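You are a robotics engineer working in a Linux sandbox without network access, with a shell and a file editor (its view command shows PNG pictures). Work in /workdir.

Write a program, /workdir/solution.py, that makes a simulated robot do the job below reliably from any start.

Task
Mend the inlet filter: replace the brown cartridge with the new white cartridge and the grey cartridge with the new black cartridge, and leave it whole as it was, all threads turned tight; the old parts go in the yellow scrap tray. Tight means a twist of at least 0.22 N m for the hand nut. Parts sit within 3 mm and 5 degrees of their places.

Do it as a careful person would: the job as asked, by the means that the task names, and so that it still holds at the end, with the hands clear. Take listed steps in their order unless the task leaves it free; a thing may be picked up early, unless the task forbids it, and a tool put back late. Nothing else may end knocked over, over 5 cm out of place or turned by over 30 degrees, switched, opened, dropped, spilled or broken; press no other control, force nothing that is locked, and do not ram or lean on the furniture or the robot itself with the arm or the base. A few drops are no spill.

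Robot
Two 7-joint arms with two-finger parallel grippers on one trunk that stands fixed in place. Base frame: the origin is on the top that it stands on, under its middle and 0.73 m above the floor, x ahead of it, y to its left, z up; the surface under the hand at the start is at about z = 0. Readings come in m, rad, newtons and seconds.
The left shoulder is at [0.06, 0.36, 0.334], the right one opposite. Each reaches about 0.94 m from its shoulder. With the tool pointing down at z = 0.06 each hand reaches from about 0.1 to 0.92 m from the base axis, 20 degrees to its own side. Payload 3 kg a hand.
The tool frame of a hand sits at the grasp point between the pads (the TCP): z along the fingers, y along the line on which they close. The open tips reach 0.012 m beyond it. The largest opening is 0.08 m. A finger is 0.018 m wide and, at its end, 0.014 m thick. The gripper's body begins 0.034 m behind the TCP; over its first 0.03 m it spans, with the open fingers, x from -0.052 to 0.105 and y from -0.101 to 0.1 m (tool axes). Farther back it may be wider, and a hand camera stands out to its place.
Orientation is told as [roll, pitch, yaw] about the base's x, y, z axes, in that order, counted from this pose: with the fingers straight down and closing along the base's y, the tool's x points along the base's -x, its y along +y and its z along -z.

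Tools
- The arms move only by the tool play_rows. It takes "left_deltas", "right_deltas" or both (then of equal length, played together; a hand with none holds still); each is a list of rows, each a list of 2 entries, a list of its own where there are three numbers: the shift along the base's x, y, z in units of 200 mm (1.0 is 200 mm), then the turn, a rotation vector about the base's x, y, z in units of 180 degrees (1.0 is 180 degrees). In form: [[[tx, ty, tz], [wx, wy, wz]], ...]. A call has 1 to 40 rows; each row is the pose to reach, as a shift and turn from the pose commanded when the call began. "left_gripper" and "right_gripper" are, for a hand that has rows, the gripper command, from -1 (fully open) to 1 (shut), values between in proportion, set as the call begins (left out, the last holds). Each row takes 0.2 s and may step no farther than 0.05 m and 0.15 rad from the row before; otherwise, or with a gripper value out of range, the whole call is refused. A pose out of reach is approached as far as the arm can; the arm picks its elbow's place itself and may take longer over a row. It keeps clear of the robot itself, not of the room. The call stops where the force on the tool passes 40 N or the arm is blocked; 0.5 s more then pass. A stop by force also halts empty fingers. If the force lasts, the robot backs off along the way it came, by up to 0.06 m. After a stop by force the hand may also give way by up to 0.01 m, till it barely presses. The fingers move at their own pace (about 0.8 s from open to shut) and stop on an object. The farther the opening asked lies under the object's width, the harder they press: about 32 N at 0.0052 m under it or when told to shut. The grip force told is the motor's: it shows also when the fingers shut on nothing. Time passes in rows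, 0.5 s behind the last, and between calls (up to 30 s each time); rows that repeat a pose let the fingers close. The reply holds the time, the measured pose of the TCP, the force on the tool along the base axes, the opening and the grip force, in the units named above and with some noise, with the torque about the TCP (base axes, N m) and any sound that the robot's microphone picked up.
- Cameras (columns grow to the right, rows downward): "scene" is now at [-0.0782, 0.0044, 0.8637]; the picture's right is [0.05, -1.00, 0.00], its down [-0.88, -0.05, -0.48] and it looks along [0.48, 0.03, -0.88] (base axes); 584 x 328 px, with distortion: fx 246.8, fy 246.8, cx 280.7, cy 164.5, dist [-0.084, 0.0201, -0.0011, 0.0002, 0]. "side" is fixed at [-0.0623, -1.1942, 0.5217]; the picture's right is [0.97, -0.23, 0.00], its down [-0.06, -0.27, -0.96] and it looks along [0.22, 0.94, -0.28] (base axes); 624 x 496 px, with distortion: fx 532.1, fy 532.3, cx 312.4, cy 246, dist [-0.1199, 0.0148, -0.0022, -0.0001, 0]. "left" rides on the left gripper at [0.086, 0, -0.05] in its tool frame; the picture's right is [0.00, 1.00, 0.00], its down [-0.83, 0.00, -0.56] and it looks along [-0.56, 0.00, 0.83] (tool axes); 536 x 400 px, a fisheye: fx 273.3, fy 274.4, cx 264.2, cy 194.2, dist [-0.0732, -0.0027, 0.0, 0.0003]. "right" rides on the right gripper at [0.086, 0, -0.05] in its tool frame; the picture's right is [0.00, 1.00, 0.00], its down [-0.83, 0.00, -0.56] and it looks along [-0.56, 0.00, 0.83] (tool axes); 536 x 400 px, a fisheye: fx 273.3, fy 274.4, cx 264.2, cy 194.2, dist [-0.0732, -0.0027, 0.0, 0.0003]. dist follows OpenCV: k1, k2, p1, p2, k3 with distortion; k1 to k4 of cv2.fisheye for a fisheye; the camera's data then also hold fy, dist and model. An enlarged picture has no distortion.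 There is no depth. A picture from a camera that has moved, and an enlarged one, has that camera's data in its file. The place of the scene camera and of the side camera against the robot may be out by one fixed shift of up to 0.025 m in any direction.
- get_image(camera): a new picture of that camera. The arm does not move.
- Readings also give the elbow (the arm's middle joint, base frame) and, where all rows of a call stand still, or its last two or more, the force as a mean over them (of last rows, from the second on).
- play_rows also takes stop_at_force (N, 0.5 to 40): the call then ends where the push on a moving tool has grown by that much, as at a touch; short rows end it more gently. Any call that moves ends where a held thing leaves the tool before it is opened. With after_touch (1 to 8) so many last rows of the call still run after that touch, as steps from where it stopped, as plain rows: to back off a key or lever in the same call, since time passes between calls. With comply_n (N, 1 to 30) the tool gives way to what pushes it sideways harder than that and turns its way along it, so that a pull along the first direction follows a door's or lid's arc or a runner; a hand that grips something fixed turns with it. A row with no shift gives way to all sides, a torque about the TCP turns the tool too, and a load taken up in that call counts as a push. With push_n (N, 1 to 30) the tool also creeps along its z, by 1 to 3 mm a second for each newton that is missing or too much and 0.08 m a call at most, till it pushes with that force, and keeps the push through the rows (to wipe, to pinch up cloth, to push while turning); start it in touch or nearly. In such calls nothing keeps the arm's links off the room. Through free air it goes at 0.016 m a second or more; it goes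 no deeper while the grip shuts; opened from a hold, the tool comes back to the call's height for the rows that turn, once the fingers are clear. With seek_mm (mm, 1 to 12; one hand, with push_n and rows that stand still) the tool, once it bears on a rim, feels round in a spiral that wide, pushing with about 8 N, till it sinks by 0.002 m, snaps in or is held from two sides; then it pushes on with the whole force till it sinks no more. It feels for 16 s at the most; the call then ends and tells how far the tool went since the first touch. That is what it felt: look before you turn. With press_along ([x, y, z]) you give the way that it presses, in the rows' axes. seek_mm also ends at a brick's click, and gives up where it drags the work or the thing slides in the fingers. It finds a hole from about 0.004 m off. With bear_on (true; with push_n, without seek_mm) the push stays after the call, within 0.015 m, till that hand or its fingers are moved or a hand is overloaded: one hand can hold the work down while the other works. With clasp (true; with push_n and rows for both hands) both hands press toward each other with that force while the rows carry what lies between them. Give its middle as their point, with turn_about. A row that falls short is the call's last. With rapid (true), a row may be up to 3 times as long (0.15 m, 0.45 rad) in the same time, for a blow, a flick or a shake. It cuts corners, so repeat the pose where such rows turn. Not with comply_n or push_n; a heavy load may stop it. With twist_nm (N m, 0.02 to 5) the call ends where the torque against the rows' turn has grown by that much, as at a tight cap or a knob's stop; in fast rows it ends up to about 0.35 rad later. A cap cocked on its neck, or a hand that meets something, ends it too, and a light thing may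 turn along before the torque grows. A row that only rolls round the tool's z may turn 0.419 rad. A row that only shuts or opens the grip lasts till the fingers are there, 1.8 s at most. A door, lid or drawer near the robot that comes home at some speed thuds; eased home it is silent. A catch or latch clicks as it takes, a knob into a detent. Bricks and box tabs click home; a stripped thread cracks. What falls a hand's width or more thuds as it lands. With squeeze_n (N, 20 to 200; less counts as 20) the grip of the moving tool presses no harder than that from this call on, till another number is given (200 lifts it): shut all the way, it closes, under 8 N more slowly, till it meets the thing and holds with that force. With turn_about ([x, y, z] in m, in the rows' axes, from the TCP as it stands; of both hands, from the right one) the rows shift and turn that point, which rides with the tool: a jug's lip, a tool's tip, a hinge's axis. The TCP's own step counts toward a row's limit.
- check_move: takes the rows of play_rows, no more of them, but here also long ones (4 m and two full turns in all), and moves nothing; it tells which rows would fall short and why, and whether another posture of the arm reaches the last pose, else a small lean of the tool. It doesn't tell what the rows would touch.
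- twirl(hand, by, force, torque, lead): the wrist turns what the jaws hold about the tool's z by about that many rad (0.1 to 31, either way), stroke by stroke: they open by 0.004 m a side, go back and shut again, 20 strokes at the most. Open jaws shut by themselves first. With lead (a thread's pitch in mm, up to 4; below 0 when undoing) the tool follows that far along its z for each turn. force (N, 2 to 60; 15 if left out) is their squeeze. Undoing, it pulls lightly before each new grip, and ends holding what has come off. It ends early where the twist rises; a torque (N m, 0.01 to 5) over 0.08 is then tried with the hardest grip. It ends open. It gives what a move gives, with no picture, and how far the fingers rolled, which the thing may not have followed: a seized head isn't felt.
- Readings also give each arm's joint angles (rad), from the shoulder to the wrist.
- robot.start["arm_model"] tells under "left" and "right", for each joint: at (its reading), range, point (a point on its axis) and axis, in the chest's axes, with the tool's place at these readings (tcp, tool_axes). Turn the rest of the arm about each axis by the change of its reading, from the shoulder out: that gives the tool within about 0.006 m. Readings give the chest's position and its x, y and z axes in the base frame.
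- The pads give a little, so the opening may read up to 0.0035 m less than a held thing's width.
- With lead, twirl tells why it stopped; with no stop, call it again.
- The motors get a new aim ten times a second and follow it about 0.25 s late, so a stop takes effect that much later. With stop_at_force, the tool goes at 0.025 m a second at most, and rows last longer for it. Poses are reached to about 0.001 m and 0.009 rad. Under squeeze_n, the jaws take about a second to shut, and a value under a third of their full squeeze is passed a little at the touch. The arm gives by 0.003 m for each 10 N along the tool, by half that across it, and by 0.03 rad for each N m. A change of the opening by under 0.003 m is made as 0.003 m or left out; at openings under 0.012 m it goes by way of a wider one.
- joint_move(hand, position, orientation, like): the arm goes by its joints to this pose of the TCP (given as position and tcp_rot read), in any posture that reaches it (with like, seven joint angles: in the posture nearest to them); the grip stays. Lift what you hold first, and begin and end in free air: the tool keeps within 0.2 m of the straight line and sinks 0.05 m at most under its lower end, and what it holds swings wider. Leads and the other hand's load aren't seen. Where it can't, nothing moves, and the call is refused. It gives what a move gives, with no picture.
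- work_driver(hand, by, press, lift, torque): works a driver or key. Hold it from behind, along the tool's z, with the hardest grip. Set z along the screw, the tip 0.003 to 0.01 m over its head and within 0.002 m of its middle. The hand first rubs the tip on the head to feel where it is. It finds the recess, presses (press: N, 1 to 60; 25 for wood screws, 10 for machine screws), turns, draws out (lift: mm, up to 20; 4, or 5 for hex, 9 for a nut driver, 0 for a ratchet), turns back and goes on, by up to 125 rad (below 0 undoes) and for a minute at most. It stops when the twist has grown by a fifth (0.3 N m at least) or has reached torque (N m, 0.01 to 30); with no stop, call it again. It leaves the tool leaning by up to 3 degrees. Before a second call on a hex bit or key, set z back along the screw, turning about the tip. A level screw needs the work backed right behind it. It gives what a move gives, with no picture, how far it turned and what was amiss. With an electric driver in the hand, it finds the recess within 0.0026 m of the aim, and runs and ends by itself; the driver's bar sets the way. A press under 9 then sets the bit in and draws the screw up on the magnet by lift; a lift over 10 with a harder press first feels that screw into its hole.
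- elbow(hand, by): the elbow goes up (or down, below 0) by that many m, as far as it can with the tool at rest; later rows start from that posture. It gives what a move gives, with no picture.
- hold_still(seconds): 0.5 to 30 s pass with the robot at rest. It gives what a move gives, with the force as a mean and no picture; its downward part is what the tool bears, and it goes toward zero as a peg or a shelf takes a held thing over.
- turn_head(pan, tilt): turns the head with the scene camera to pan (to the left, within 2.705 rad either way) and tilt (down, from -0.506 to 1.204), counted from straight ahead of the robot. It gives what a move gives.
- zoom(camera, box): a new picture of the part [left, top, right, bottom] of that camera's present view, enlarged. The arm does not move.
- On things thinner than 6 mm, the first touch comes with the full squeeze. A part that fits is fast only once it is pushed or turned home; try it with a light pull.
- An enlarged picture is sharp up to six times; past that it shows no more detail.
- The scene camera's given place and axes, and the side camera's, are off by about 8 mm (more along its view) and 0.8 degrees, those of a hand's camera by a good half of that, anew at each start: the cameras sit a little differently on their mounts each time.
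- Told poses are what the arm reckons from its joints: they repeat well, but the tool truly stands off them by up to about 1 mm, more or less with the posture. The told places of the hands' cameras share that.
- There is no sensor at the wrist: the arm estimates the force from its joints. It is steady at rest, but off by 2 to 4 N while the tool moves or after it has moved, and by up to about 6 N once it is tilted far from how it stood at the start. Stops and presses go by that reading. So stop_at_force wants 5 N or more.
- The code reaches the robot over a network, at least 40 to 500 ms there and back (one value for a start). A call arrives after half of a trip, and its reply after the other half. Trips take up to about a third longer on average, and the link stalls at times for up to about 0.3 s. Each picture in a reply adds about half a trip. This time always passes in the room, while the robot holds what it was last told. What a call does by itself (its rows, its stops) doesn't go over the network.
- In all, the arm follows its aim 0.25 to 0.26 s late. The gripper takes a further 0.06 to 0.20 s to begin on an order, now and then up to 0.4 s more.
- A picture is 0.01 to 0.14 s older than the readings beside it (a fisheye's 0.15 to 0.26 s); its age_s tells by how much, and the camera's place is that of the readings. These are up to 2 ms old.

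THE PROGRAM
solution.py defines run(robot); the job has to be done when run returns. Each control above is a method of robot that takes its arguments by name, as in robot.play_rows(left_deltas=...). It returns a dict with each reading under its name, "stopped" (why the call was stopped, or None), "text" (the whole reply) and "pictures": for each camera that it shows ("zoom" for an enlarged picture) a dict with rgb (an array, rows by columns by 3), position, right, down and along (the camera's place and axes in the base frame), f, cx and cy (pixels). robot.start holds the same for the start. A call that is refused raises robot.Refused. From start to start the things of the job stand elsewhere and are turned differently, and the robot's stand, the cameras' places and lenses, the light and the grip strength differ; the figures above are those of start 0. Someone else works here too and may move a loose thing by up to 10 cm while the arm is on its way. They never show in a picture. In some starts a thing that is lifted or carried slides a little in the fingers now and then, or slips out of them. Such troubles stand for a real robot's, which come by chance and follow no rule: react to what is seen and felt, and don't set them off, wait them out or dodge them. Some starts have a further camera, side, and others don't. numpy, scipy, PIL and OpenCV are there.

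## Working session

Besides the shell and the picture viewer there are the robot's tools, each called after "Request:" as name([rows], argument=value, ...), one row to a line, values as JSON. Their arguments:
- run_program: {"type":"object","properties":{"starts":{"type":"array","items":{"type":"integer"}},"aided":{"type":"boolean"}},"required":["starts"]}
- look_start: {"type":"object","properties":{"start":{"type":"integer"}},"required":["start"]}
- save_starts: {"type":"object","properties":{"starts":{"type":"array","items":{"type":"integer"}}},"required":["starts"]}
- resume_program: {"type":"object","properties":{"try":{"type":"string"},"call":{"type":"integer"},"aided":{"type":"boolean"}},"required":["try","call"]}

Start 0 reads:
time: 0.0
left_position: [0.5343, 0.1458, 0.4067]
left_tcp_rot: [0.0, -0.002, 0.002]
left_force: [0.0, 0.0, 0.0]
left_wrist_torque: [0.0, 0.01, 0.0]
left_grip_width: 0.0799
left_grip_force: 0.0
left_joint angles: [0.307, -0.127, 0.11, 2.023, 0.014, 1.244, 0.415]
left_elbow: [0.096, 0.3391, 0.6579]
right_position: [0.5808, -0.3163, 0.3787]
right_tcp_rot: [0.0, 0.0, 0.0]
right_force: [0.0, 0.0, 0.0]
right_wrist_torque: [0.0, 0.0, 0.0]
right_grip_width: 0.0799
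right_grip_force: 0.2
right_joint angles: [0.026, -0.106, 0.056, 2.072, 0.007, 1.176, 0.079]
right_elbow: [0.1082, -0.354, 0.657]
chest position: [0.0001, -0.0002, 0.3339]
chest axes: [[1.0, 0.0, 0.0], [0.0, 1.0, 0.0], [0.0, 0.0, 1.0]]
head pan, tilt: [0.054, 1.073]
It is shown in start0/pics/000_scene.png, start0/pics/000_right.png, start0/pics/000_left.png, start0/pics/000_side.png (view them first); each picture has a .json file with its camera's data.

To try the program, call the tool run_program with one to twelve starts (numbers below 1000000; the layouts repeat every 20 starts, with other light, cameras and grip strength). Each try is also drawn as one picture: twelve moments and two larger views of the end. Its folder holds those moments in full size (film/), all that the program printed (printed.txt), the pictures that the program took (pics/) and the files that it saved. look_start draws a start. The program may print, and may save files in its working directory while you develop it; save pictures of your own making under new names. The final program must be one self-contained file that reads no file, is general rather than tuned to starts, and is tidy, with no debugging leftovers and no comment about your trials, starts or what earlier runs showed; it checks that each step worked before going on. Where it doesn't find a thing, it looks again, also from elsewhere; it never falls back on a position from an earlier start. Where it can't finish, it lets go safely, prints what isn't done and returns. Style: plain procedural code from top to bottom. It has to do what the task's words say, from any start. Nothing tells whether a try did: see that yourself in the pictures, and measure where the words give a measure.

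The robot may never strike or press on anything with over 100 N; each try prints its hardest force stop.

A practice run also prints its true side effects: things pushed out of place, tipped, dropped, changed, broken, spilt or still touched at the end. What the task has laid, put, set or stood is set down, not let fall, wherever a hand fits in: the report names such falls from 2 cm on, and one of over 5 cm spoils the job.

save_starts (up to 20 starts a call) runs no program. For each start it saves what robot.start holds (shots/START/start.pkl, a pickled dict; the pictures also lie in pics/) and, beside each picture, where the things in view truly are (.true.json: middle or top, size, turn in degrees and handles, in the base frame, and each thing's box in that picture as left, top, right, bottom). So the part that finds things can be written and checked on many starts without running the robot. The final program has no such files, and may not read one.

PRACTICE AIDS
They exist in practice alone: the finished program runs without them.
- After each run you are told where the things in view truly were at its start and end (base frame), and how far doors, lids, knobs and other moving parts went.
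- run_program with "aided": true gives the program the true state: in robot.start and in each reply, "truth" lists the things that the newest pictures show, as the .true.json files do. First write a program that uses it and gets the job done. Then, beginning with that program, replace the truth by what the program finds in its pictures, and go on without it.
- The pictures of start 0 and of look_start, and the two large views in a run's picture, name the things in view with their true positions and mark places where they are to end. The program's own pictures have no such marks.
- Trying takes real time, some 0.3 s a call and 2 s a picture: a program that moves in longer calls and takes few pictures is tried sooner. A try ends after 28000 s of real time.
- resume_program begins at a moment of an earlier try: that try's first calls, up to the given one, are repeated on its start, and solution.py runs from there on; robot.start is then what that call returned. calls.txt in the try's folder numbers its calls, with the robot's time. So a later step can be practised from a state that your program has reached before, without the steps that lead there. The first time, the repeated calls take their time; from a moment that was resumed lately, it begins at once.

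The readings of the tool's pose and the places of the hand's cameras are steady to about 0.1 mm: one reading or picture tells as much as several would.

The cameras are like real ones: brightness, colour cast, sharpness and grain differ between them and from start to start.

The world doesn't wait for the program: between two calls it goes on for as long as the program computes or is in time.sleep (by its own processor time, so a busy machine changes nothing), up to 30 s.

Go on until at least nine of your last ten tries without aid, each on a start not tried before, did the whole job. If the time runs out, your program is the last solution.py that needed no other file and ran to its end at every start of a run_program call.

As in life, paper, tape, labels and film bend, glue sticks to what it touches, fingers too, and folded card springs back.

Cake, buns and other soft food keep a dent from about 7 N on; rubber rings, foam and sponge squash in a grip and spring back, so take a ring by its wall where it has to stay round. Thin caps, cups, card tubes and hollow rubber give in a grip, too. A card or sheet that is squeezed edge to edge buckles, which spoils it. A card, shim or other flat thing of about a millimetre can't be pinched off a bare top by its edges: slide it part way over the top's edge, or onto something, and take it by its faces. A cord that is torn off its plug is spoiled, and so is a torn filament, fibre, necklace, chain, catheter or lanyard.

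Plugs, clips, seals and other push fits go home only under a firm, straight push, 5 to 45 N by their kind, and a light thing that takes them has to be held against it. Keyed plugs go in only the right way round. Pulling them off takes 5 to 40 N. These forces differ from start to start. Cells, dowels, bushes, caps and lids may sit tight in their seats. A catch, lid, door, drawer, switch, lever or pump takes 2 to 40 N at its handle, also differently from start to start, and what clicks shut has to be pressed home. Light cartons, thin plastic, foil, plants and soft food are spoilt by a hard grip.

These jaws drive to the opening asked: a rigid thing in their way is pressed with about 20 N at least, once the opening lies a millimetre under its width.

```bash
cd /workdir; ls -laR . | head -50; for f in start0/pics/*.json; do echo $f; cat $f; echo; done; nproc; free -g; python3 -V; pip list 2>/dev/null
```

```text
.:
total 16
drwxr-xr-x  4 agent agent 4096 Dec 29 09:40 .
drwxr-xr-x 22 root  root  4096 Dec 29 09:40 ..
drwxr-xr-x  2 agent agent 4096 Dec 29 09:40 pics
drwxr-xr-x  3 agent agent 4096 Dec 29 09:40 start0

./pics:
total 8
drwxr-xr-x 2 agent agent 4096 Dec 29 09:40 .
drwxr-xr-x 4 agent agent 4096 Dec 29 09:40 ..

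./start0:
total 12
drwxr-xr-x 3 agent agent 4096 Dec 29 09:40 .
drwxr-xr-x 4 agent agent 4096 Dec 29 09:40 ..
drwxr-xr-x 2 agent agent 4096 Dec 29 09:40 pics

./start0/pics:
total 1436
drwxr-xr-x 2 agent agent   4096 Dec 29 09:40 .
drwxr-xr-x 3 agent agent   4096 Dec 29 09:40 ..
-rw-r--r-- 1 agent agent    269 Jan  1  1970 000_left.json
-rw-r--r-- 1 agent agent 327171 Jan  1  1970 000_left.png
-rw-r--r-- 1 agent agent    267 Jan  1  1970 000_right.json
-rw-r--r-- 1 agent agent 325128 Jan  1  1970 000_right.png
-rw-r--r-- 1 agent agent    276 Jan  1  1970 000_scene.json
-rw-r--r-- 1 agent agent 309953 Jan  1  1970 000_scene.png
-rw-r--r-- 1 agent agent    279 Jan  1  1970 000_side.json
-rw-r--r-- 1 agent agent 478050 Jan  1  1970 000_side.png
start0/pics/000_left.json
{"position": [0.448, 0.1464, 0.4577], "right": [-0.0024, 1.0, -0.0004], "down": [0.8256, 0.0022, 0.5643], "along": [0.5643, 0.0011, -0.8256], "f": 273.3, "cx": 264.2, "cy": 194.2, "fy": 274.4, "dist": [-0.0732, -0.0027, 0.0, 0.0003], "model": "fisheye", "age_s": 0.185}
start0/pics/000_right.json
{"position": [0.4949, -0.3159, 0.4298], "right": [-0.0003, 1.0, 0.0], "down": [0.8266, 0.0002, 0.5628], "along": [0.5628, 0.0002, -0.8266], "f": 273.3, "cx": 264.2, "cy": 194.2, "fy": 274.4, "dist": [-0.0732, -0.0027, 0.0, 0.0003], "model": "fisheye", "age_s": 0.222}
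start0/pics/000_scene.json
{"position": [-0.0782, 0.0044, 0.8637], "right": [0.054, -0.9985, 0.0], "down": [-0.8774, -0.0475, -0.4774], "along": [0.4767, 0.0258, -0.8787], "f": 246.8, "cx": 280.7, "cy": 164.5, "fy": 246.8, "dist": [-0.084, 0.0201, -0.0011, 0.0002, 0], "model": "radial", "age_s": 0.017}
start0/pics/000_side.json
{"position": [-0.0623, -1.1942, 0.5217], "right": [0.9742, -0.2256, 0.0], "down": [-0.0629, -0.2714, -0.9604], "along": [0.2167, 0.9356, -0.2786], "f": 532.1, "cx": 312.4, "cy": 246.0, "fy": 532.3, "dist": [-0.1199, 0.0148, -0.0022, -0.0001, 0], "model": "radial", "age_s": 0.03}
2
               total        used        free      shared  buff/cache   available
Mem:               3           0           3           0           0           3
Swap:              0           0           0
Python 3.13.15
```

View /workdir/start0/pics/000_scene.png

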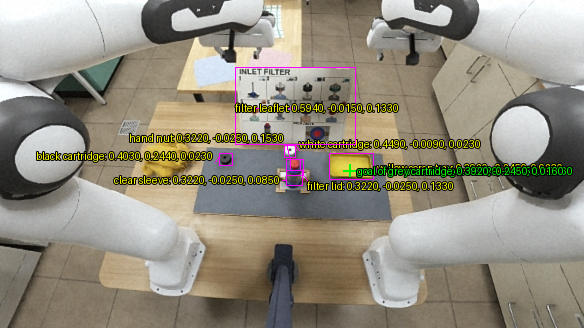

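View /workdir/start0/pics/000_right.png

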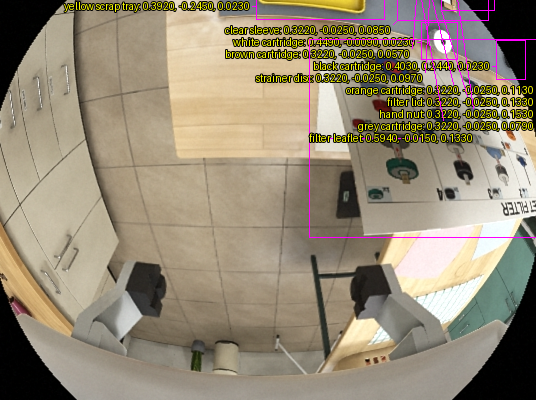

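View /workdir/start0/pics/000_left.png

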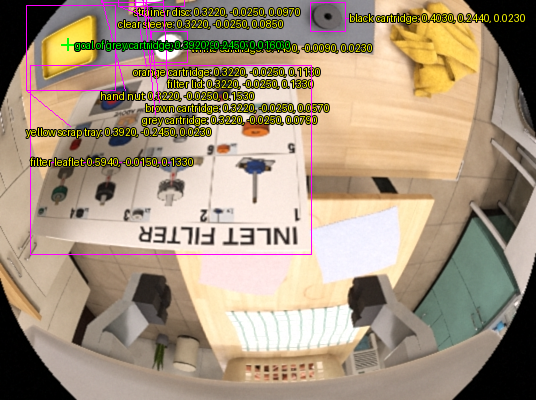

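View /workdir/start0/pics/000_side.png

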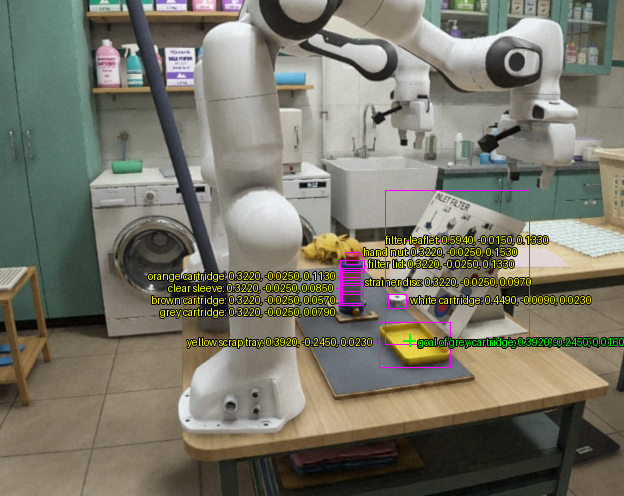

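Request:
save_starts(starts=[0,1,2,3,4,5,6,7,8,9,10,11,12,13,14,15,16,17,18,19])

```text
shots/0: start.pkl, pics/000_scene.true.json, pics/000_right.true.json, pics/000_left.true.json, pics/000_side.true.json
shots/1: start.pkl, pics/000_scene.true.json, pics/000_right.true.json, pics/000_left.true.json, pics/000_side.true.json
shots/2: start.pkl, pics/000_scene.true.json, pics/000_right.true.json, pics/000_left.true.json, pics/000_side.true.json
shots/3: start.pkl, pics/000_scene.true.json, pics/000_right.true.json, pics/000_left.true.json, pics/000_side.true.json
shots/4: start.pkl, pics/000_scene.true.json, pics/000_right.true.json, pics/000_left.true.json, pics/000_side.true.json
shots/5: start.pkl, pics/000_scene.true.json, pics/000_right.true.json, pics/000_left.true.json, pics/000_side.true.json
shots/6: start.pkl, pics/000_scene.true.json, pics/000_right.true.json, pics/000_left.true.json, pics/000_side.true.json
shots/7: start.pkl, pics/000_scene.true.json, pics/000_right.true.json, pics/000_left.true.json, pics/000_side.true.json
shots/8: start.pkl, pics/000_scene.true.json, pics/000_right.true.json, pics/000_left.true.json, pics/000_side.true.json
shots/9: start.pkl, pics/000_scene.true.json, pics/000_right.true.json, pics/000_left.true.json, pics/000_side.true.json
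shots/10: start.pkl, pics/000_scene.true.json, pics/000_right.true.json, pics/000_left.true.json, pics/000_side.true.json
shots/11: start.pkl, pics/000_scene.true.json, pics/000_right.true.json, pics/000_left.true.json, pics/000_side.true.json
shots/12: start.pkl, pics/000_scene.true.json, pics/000_right.true.json, pics/000_left.true.json, pics/000_side.true.json
shots/13: start.pkl, pics/000_scene.true.json, pics/000_right.true.json, pics/000_left.true.json, pics/000_side.true.json
shots/14: start.pkl, pics/000_scene.true.json, pics/000_right.true.json, pics/000_left.true.json, pics/000_side.true.json
shots/15: start.pkl, pics/000_scene.true.json, pics/000_right.true.json, pics/000_left.true.json, pics/000_side.true.json
shots/16: start.pkl, pics/000_scene.true.json, pics/000_right.true.json, pics/000_left.true.json, pics/000_side.true.json
shots/17: start.pkl, pics/000_scene.true.json, pics/000_right.true.json, pics/000_left.true.json, pics/000_side.true.json
shots/18: start.pkl, pics/000_scene.true.json, pics/000_right.true.json, pics/000_left.true.json, pics/000_side.true.json
shots/19: start.pkl, pics/000_scene.true.json, pics/000_right.true.json, pics/000_left.true.json, pics/000_side.true.json
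```

```bash
cd /workdir; ls shots/0 shots/0/pics; cat shots/0/pics/000_scene.true.json; echo; cat shots/0/pics/000_left.true.json; python3 -c "
import pickle
s=pickle.load(open('shots/0/start.pkl','rb'))
for k,v in s.items():
    if k=='pictures':
        for c,p in v.items(): print(c,{a:(b if a!='rgb' else b.shape) for a,b in p.items()})
    else: print(k,v)
import cv2,scipy,numpy,PIL
print(cv2.__version__,scipy.__version__,numpy.__version__,PIL.__version__)
"
```

```text
shots/0:
pics
start.pkl

shots/0/pics:
000_left.json
000_left.png
000_left.true.json
000_right.json
000_right.png
000_right.true.json
000_scene.json
000_scene.png
000_scene.true.json
000_side.json
000_side.png
000_side.true.json
{"time_s": 0.0, "things": [{"name": "white cartridge", "centre": [0.449, -0.009, 0.023], "size": [0.045, 0.045, 0.022], "yaw": -8.0, "tilt": 0, "foot_top_z": [0.012, 0.034], "box": [284, 145, 295, 157]}, {"name": "black cartridge", "centre": [0.403, 0.244, 0.023], "size": [0.045, 0.045, 0.022], "yaw": -107.0, "tilt": 0, "foot_top_z": [0.012, 0.034], "box": [219, 153, 232, 165]}, {"name": "strainer disc", "centre": [0.322, -0.025, 0.097], "size": [0.045, 0.045, 0.013], "yaw": -90.0, "tilt": 0, "foot_top_z": [0.09, 0.103]}, {"name": "orange cartridge", "centre": [0.322, -0.025, 0.113], "size": [0.045, 0.045, 0.02], "yaw": -90.0, "tilt": 0, "foot_top_z": [0.103, 0.123]}, {"name": "clear sleeve", "centre": [0.322, -0.025, 0.085], "size": [0.055, 0.055, 0.09], "yaw": -90.0, "tilt": 0, "foot_top_z": [0.04, 0.13], "box": [286, 170, 302, 185]}, {"name": "filter lid", "centre": [0.322, -0.025, 0.133], "size": [0.055, 0.055, 0.018], "yaw": -90.0, "tilt": 0, "foot_top_z": [0.124, 0.142], "box": [286, 159, 303, 175]}, {"name": "hand nut", "centre": [0.322, -0.025, 0.153], "size": [0.034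, 0.034, 0.022], "yaw": -90.0, "tilt": 0, "foot_top_z": [0.142, 0.164], "box": [290, 159, 300, 170]}, {"name": "brown cartridge", "centre": [0.322, -0.025, 0.057], "size": [0.045, 0.045, 0.022], "yaw": -90.0, "tilt": 0, "foot_top_z": [0.046, 0.068]}, {"name": "grey cartridge", "centre": [0.322, -0.025, 0.079], "size": [0.045, 0.045, 0.022], "yaw": -90.0, "tilt": 0, "foot_top_z": [0.068, 0.09]}, {"name": "scrap tray", "top": [0.392, -0.245, 0.016], "size": [0.154, 0.094], "yaw": -90.0}, {"name": "filter leaflet", "centre": [0.594, -0.015, 0.133], "size": [0.42, 0.193, 0.265], "yaw": -89.0, "tilt": 0, "foot_top_z": [0.0, 0.265], "box": [235, 67, 355, 144]}, {"name": "yellow scrap tray", "centre": [0.392, -0.245, 0.023], "size": [0.16, 0.1, 0.022], "yaw": -90.0, "tilt": 0, "foot_top_z": [0.012, 0.034], "box": [329, 153, 373, 179]}]}
{"time_s": 0.0, "things": [{"name": "white cartridge", "centre": [0.449, -0.009, 0.023], "size": [0.045, 0.045, 0.022], "yaw": -8.0, "tilt": 0, "foot_top_z": [0.012, 0.034], "box": [151, 31, 187, 62]}, {"name": "black cartridge", "centre": [0.403, 0.244, 0.023], "size": [0.045, 0.045, 0.022], "yaw": -107.0, "tilt": 0, "foot_top_z": [0.012, 0.034], "box": [310, 2, 345, 31]}, {"name": "strainer disc", "centre": [0.322, -0.025, 0.097], "size": [0.045, 0.045, 0.013], "yaw": -90.0, "tilt": 0, "foot_top_z": [0.09, 0.103], "box": [137, -36, 163, -9]}, {"name": "orange cartridge", "centre": [0.322, -0.025, 0.113], "size": [0.045, 0.045, 0.02], "yaw": -90.0, "tilt": 0, "foot_top_z": [0.103, 0.123], "box": [133, -37, 160, -9]}, {"name": "clear sleeve", "centre": [0.322, -0.025, 0.085], "size": [0.055, 0.055, 0.09], "yaw": -90.0, "tilt": 0, "foot_top_z": [0.04, 0.13], "box": [118, -50, 184, 6]}, {"name": "filter lid", "centre": [0.322, -0.025, 0.133], "size":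 [0.055, 0.055, 0.018], "yaw": -90.0, "tilt": 0, "foot_top_z": [0.124, 0.142], "box": [101, -52, 163, 2]}, {"name": "hand nut", "centre": [0.322, -0.025, 0.153], "size": [0.034, 0.034, 0.022], "yaw": -90.0, "tilt": 0, "foot_top_z": [0.142, 0.164], "box": [100, -47, 150, -7]}, {"name": "brown cartridge", "centre": [0.322, -0.025, 0.057], "size": [0.045, 0.045, 0.022], "yaw": -90.0, "tilt": 0, "foot_top_z": [0.046, 0.068], "box": [147, -34, 173, -5]}, {"name": "grey cartridge", "centre": [0.322, -0.025, 0.079], "size": [0.045, 0.045, 0.022], "yaw": -90.0, "tilt": 0, "foot_top_z": [0.068, 0.09], "box": [139, -35, 168, -6]}, {"name": "scrap tray", "top": [0.392, -0.245, 0.016], "size": [0.154, 0.094], "yaw": -90.0}, {"name": "filter leaflet", "centre": [0.594, -0.015, 0.133], "size": [0.42, 0.193, 0.265], "yaw": -89.0, "tilt": 0, "foot_top_z": [0.0, 0.265], "box": [30, 65, 311, 254]}, {"name": "yellow scrap tray", "centre": [0.392, -0.245, 0.023], "size": [0.16, 0.1, 0.022], "yaw": -90.0, "tilt": 0, "foot_top_z": [0.012, 0.034], "box": [26, 5, 115, 90]}]}stopped None
text time: 0.0
left_position: [0.5343, 0.1458, 0.4067]
left_tcp_rot: [0.0, -0.002, 0.002]
left_force: [0.0, 0.0, 0.0]
left_wrist_torque: [0.0, 0.01, 0.0]
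left_grip_width: 0.0799
left_grip_force: 0.0
left_joint angles: [0.307, -0.127, 0.11, 2.023, 0.014, 1.244, 0.415]
left_elbow: [0.096, 0.3391, 0.6579]
right_position: [0.5808, -0.3163, 0.3787]
right_tcp_rot: [0.0, 0.0, 0.0]
right_force: [0.0, 0.0, 0.0]
right_wrist_torque: [0.0, 0.0, 0.0]
right_grip_width: 0.0799
right_grip_force: 0.2
right_joint angles: [0.026, -0.106, 0.056, 2.072, 0.007, 1.176, 0.079]
right_elbow: [0.1082, -0.354, 0.657]
chest position: [0.0001, -0.0002, 0.3339]
chest axes: [[1.0, 0.0, 0.0], [0.0, 1.0, 0.0], [0.0, 0.0, 1.0]]
head pan, tilt: [0.054, 1.073]
time 0.0
left_position [0.5343, 0.1458, 0.4067]
left_tcp_rot [0.0, -0.002, 0.002]
left_force [0.0, 0.0, 0.0]
left_wrist_torque [0.0, 0.01, 0.0]
left_grip_width 0.0799
left_grip_force 0.0
left_joint angles [0.307, -0.127, 0.11, 2.023, 0.014, 1.244, 0.415]
left_elbow [0.096, 0.3391, 0.6579]
right_position [0.5808, -0.3163, 0.3787]
right_tcp_rot [0.0, 0.0, 0.0]
right_force [0.0, 0.0, 0.0]
right_wrist_torque [0.0, 0.0, 0.0]
right_grip_width 0.0799
right_grip_force 0.2
right_joint angles [0.026, -0.106, 0.056, 2.072, 0.007, 1.176, 0.079]
right_elbow [0.1082, -0.354, 0.657]
chest position [0.0001, -0.0002, 0.3339]
chest axes [[1.0, 0.0, 0.0], [0.0, 1.0, 0.0], [0.0, 0.0, 1.0]]
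head pan, tilt [0.054, 1.073]
scene {'position': array([-0.0782,  0.0044,  0.8637]), 'right': array([ 0.054 , -0.9985,  0.    ]), 'down': array([-0.8774, -0.0475, -0.4774]), 'along': array([ 0.4767,  0.0258, -0.8787]), 'f': 246.8, 'cx': 280.7, 'cy': 164.5, 'fy': 246.8, 'dist': array([-0.084 ,  0.0201, -0.0011,  0.0002,  0.    ]), 'model': 'radial', 'age_s': 0.017, 'rgb': (328, 584, 3)}
right {'position': array([ 0.4949, -0.3159,  0.4298]), 'right': array([-3.e-04,  1.e+00,  0.e+00]), 'down': array([8.266e-01, 2.000e-04, 5.628e-01]), 'along': array([ 5.628e-01,  2.000e-04, -8.266e-01]), 'f': 273.3, 'cx': 264.2, 'cy': 194.2, 'fy': 274.4, 'dist': array([-0.0732, -0.0027,  0.    ,  0.0003]), 'model': 'fisheye', 'age_s': 0.222, 'rgb': (400, 536, 3)}
left {'position': array([0.448 , 0.1464, 0.4577]), 'right': array([-2.4e-03,  1.0e+00, -4.0e-04]), 'down': array([0.8256, 0.0022, 0.5643]), 'along': array([ 0.5643,  0.0011, -0.8256]), 'f': 273.3, 'cx': 264.2, 'cy': 194.2, 'fy': 274.4, 'dist': array([-0.0732, -0.0027,  0.    ,  0.0003]), 'model': 'fisheye', 'age_s': 0.185, 'rgb': (400, 536, 3)}
side {'position': array([-0.0623, -1.1942,  0.5217]), 'right': array([ 0.9742, -0.2256,  0.    ]), 'down': array([-0.0629, -0.2714, -0.9604]), 'along': array([ 0.2167,  0.9356, -0.2786]), 'f': 532.1, 'cx': 312.4, 'cy': 246.0, 'fy': 532.3, 'dist': array([-1.199e-01,  1.480e-02, -2.200e-03, -1.000e-04,  0.000e+00]), 'model': 'radial', 'age_s': 0.03, 'rgb': (496, 624, 3)}
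arm_model {'left': {'at': [0.30788, -0.12776, 0.1103, 2.02249, 0.01449, 1.24477, 0.41504], 'range': [[-2.86234, 2.86234], [-1.72788, 1.72788], [-2.86234, 2.86234], [0.10472, 3.03687], [-2.86234, 2.86234], [-0.57596, 3.12414], [-3.64774, 2.07694]], 'point': [[0.06, 0.36, 0.0], [0.06, 0.36, 0.0], [0.0216, 0.3722, 0.3135], [0.0964, 0.3389, 0.3239], [0.4534, 0.1813, 0.2796], [0.4534, 0.1813, 0.2796], [0.5342, 0.146, 0.1727]], 'axis': [[0.0, 0.0, -1.0], [0.3031, 0.953, 0.0], [0.1214, -0.0386, -0.9919], [0.4053, 0.9141, 0.014], [-0.8682, 0.38, 0.319], [0.4011, 0.916, 0.0003], [-0.0015, 0.0003, 1.0]], 'slides': [False, False, False, False, False, False, False], 'tcp': [0.5343, 0.1459, 0.0727], 'tool_axes': [[-1.0, -0.0023, -0.0015], [-0.0023, 1.0, -0.0003], [0.0015, -0.0003, -1.0]]}, 'right': {'at': [0.02618, -0.10647, 0.05515, 2.07101, 0.00646, 1.17705, 0.07819], 'range': [[-2.86234, 2.86234], [-1.72788, 1.72788], [-2.86234, 2.86234], [0.10472, 3.03687], [-2.86234, 2.86234], [-0.57596, 3.12414], [-3.64774, 2.07694]], 'point': [[0.06, -0.36, 0.0], [0.06, -0.36, 0.0], [0.0265, -0.3609, 0.3142], [0.1082, -0.3542, 0.323], [0.4932, -0.3233, 0.2518], [0.4932, -0.3233, 0.2518], [0.5809, -0.3164, 0.1447]], 'axis': [[0.0, 0.0, 1.0], [-0.0262, 0.9997, 0.0], [-0.1062, -0.0028, 0.9943], [-0.081, 0.9967, -0.0059], [0.9205, 0.0725, -0.3839], [-0.0785, 0.9969, 0.0], [-0.0003, 0.0, -1.0]], 'slides': [False, False, False, False, False, False, False], 'tcp': [0.5809, -0.3164, 0.0447], 'tool_axes': [[-1.0, -0.0004, 0.0003], [-0.0004, 1.0, 0.0], [-0.0003, 0.0, -1.0]]}}
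4.12.0 1.16.1 2.3.5 12.3.0
```

```bash
cd /workdir; python3 -c "
import json,pickle,glob
for i in range(20):
    th={}
    for f in glob.glob(f'shots/{i}/pics/*.true.json'):
        for t in json.load(open(f))['things']: th[t['name']]=t
    s=pickle.load(open(f'shots/{i}/start.pkl','rb'))
    print('---',i,list(s['pictures']),s['left_position'],s['right_position'],s['head pan, tilt'], s['chest position'], s['pictures']['scene']['position'])
    for n,t in sorted(th.items(),key=lambda kv:(kv[1].get('centre',[0,0,0])[0],kv[1].get('foot_top_z',[0])[0])):
        print('   %-20s'%n,t.get('centre',t.get('top')),t['size'],t['yaw'],t.get('foot_top_z'))
"
```

```text
--- 0 ['scene', 'right', 'left', 'side'] [0.5343, 0.1458, 0.4067] [0.5808, -0.3163, 0.3787] [0.054, 1.073] [0.0001, -0.0002, 0.3339] [-0.0782  0.0044  0.8637]
   scrap tray           [0.392, -0.245, 0.016] [0.154, 0.094] -90.0 None
   clear sleeve         [0.322, -0.025, 0.085] [0.055, 0.055, 0.09] -90.0 [0.04, 0.13]
   brown cartridge      [0.322, -0.025, 0.057] [0.045, 0.045, 0.022] -90.0 [0.046, 0.068]
   grey cartridge       [0.322, -0.025, 0.079] [0.045, 0.045, 0.022] -90.0 [0.068, 0.09]
   strainer disc        [0.322, -0.025, 0.097] [0.045, 0.045, 0.013] -90.0 [0.09, 0.103]
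   orange cartridge     [0.322, -0.025, 0.113] [0.045, 0.045, 0.02] -90.0 [0.103, 0.123]
   filter lid           [0.322, -0.025, 0.133] [0.055, 0.055, 0.018] -90.0 [0.124, 0.142]
   hand nut             [0.322, -0.025, 0.153] [0.034, 0.034, 0.022] -90.0 [0.142, 0.164]
   yellow scrap tray    [0.392, -0.245, 0.023] [0.16, 0.1, 0.022] -90.0 [0.012, 0.034]
   black cartridge      [0.403, 0.244, 0.023] [0.045, 0.045, 0.022] -107.0 [0.012, 0.034]
   white cartridge      [0.449, -0.009, 0.023] [0.045, 0.045, 0.022] -8.0 [0.012, 0.034]
   filter leaflet       [0.594, -0.015, 0.133] [0.42, 0.193, 0.265] -89.0 [0.0, 0.265]
--- 1 ['scene', 'right', 'left', 'side'] [0.5096, 0.2687, 0.3552] [0.5964, -0.2917, 0.3961] [0.01, 1.091] [-0.0001, -0.0, 0.3341] [-7.990e-02  8.000e-04  8.622e-01]
   scrap tray           [0.392, -0.195, 0.016] [0.154, 0.094] -90.0 None
   white cartridge      [0.312, 0.15, 0.023] [0.045, 0.045, 0.022] 66.0 [0.012, 0.034]
   filter head          [0.322, 0.025, 0.084] [0.1, 0.072, 0.144] -90.0 [0.012, 0.156]
   clear sleeve         [0.322, 0.025, 0.085] [0.055, 0.055, 0.09] -90.0 [0.04, 0.13]
   brown cartridge      [0.322, 0.025, 0.057] [0.045, 0.045, 0.022] -90.0 [0.046, 0.068]
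   grey cartridge       [0.322, 0.025, 0.079] [0.045, 0.045, 0.022] -90.0 [0.068, 0.09]
   strainer disc        [0.322, 0.025, 0.097] [0.045, 0.045, 0.013] -90.0 [0.09, 0.103]
   orange cartridge     [0.322, 0.025, 0.113] [0.045, 0.045, 0.02] -90.0 [0.103, 0.123]
   filter lid           [0.322, 0.025, 0.133] [0.055, 0.055, 0.018] -90.0 [0.124, 0.142]
   hand nut             [0.322, 0.025, 0.153] [0.034, 0.034, 0.022] -90.0 [0.142, 0.164]
   yellow scrap tray    [0.392, -0.195, 0.023] [0.16, 0.1, 0.022] -90.0 [0.012, 0.034]Traceback (most recent call last):
  File "<string>", line 10, in <module>
    print('   %-20s'%n,t.get('centre',t.get('top')),t['size'],t['yaw'],t.get('foot_top_z'))
                                                    ~^^^^^^^^
KeyError: 'size'
```

```bash
cd /workdir; mkdir -p v; python3 -c "
import pickle,cv2,numpy as np
ims=[pickle.load(open(f'shots/{i}/start.pkl','rb'))['pictures']['scene']['rgb'] for i in range(20)]
print([i.shape for i in ims])
for k in range(2):
    cs=[cv2.resize(i[50:250,130:450],(640,400),interpolation=cv2.INTER_CUBIC) for i in ims[k*10:k*10+10]]
    cs+= [cs[0]*0]*2
    cv2.imwrite(f'v/sc{k}.png',np.vstack([np.hstack(cs[r*3:r*3+3]) for r in range(4)])[:,:,::-1])
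"
```

```text
[(328, 584, 3), (328, 584, 3), (328, 584, 3), (328, 584, 3), (328, 584, 3), (328, 584, 3), (328, 584, 3), (328, 584, 3), (328, 584, 3), (328, 584, 3), (328, 584, 3), (328, 584, 3), (328, 584, 3), (328, 584, 3), (328, 584, 3), (328, 584, 3), (328, 584, 3), (328, 584, 3), (328, 584, 3), (328, 584, 3)]
```

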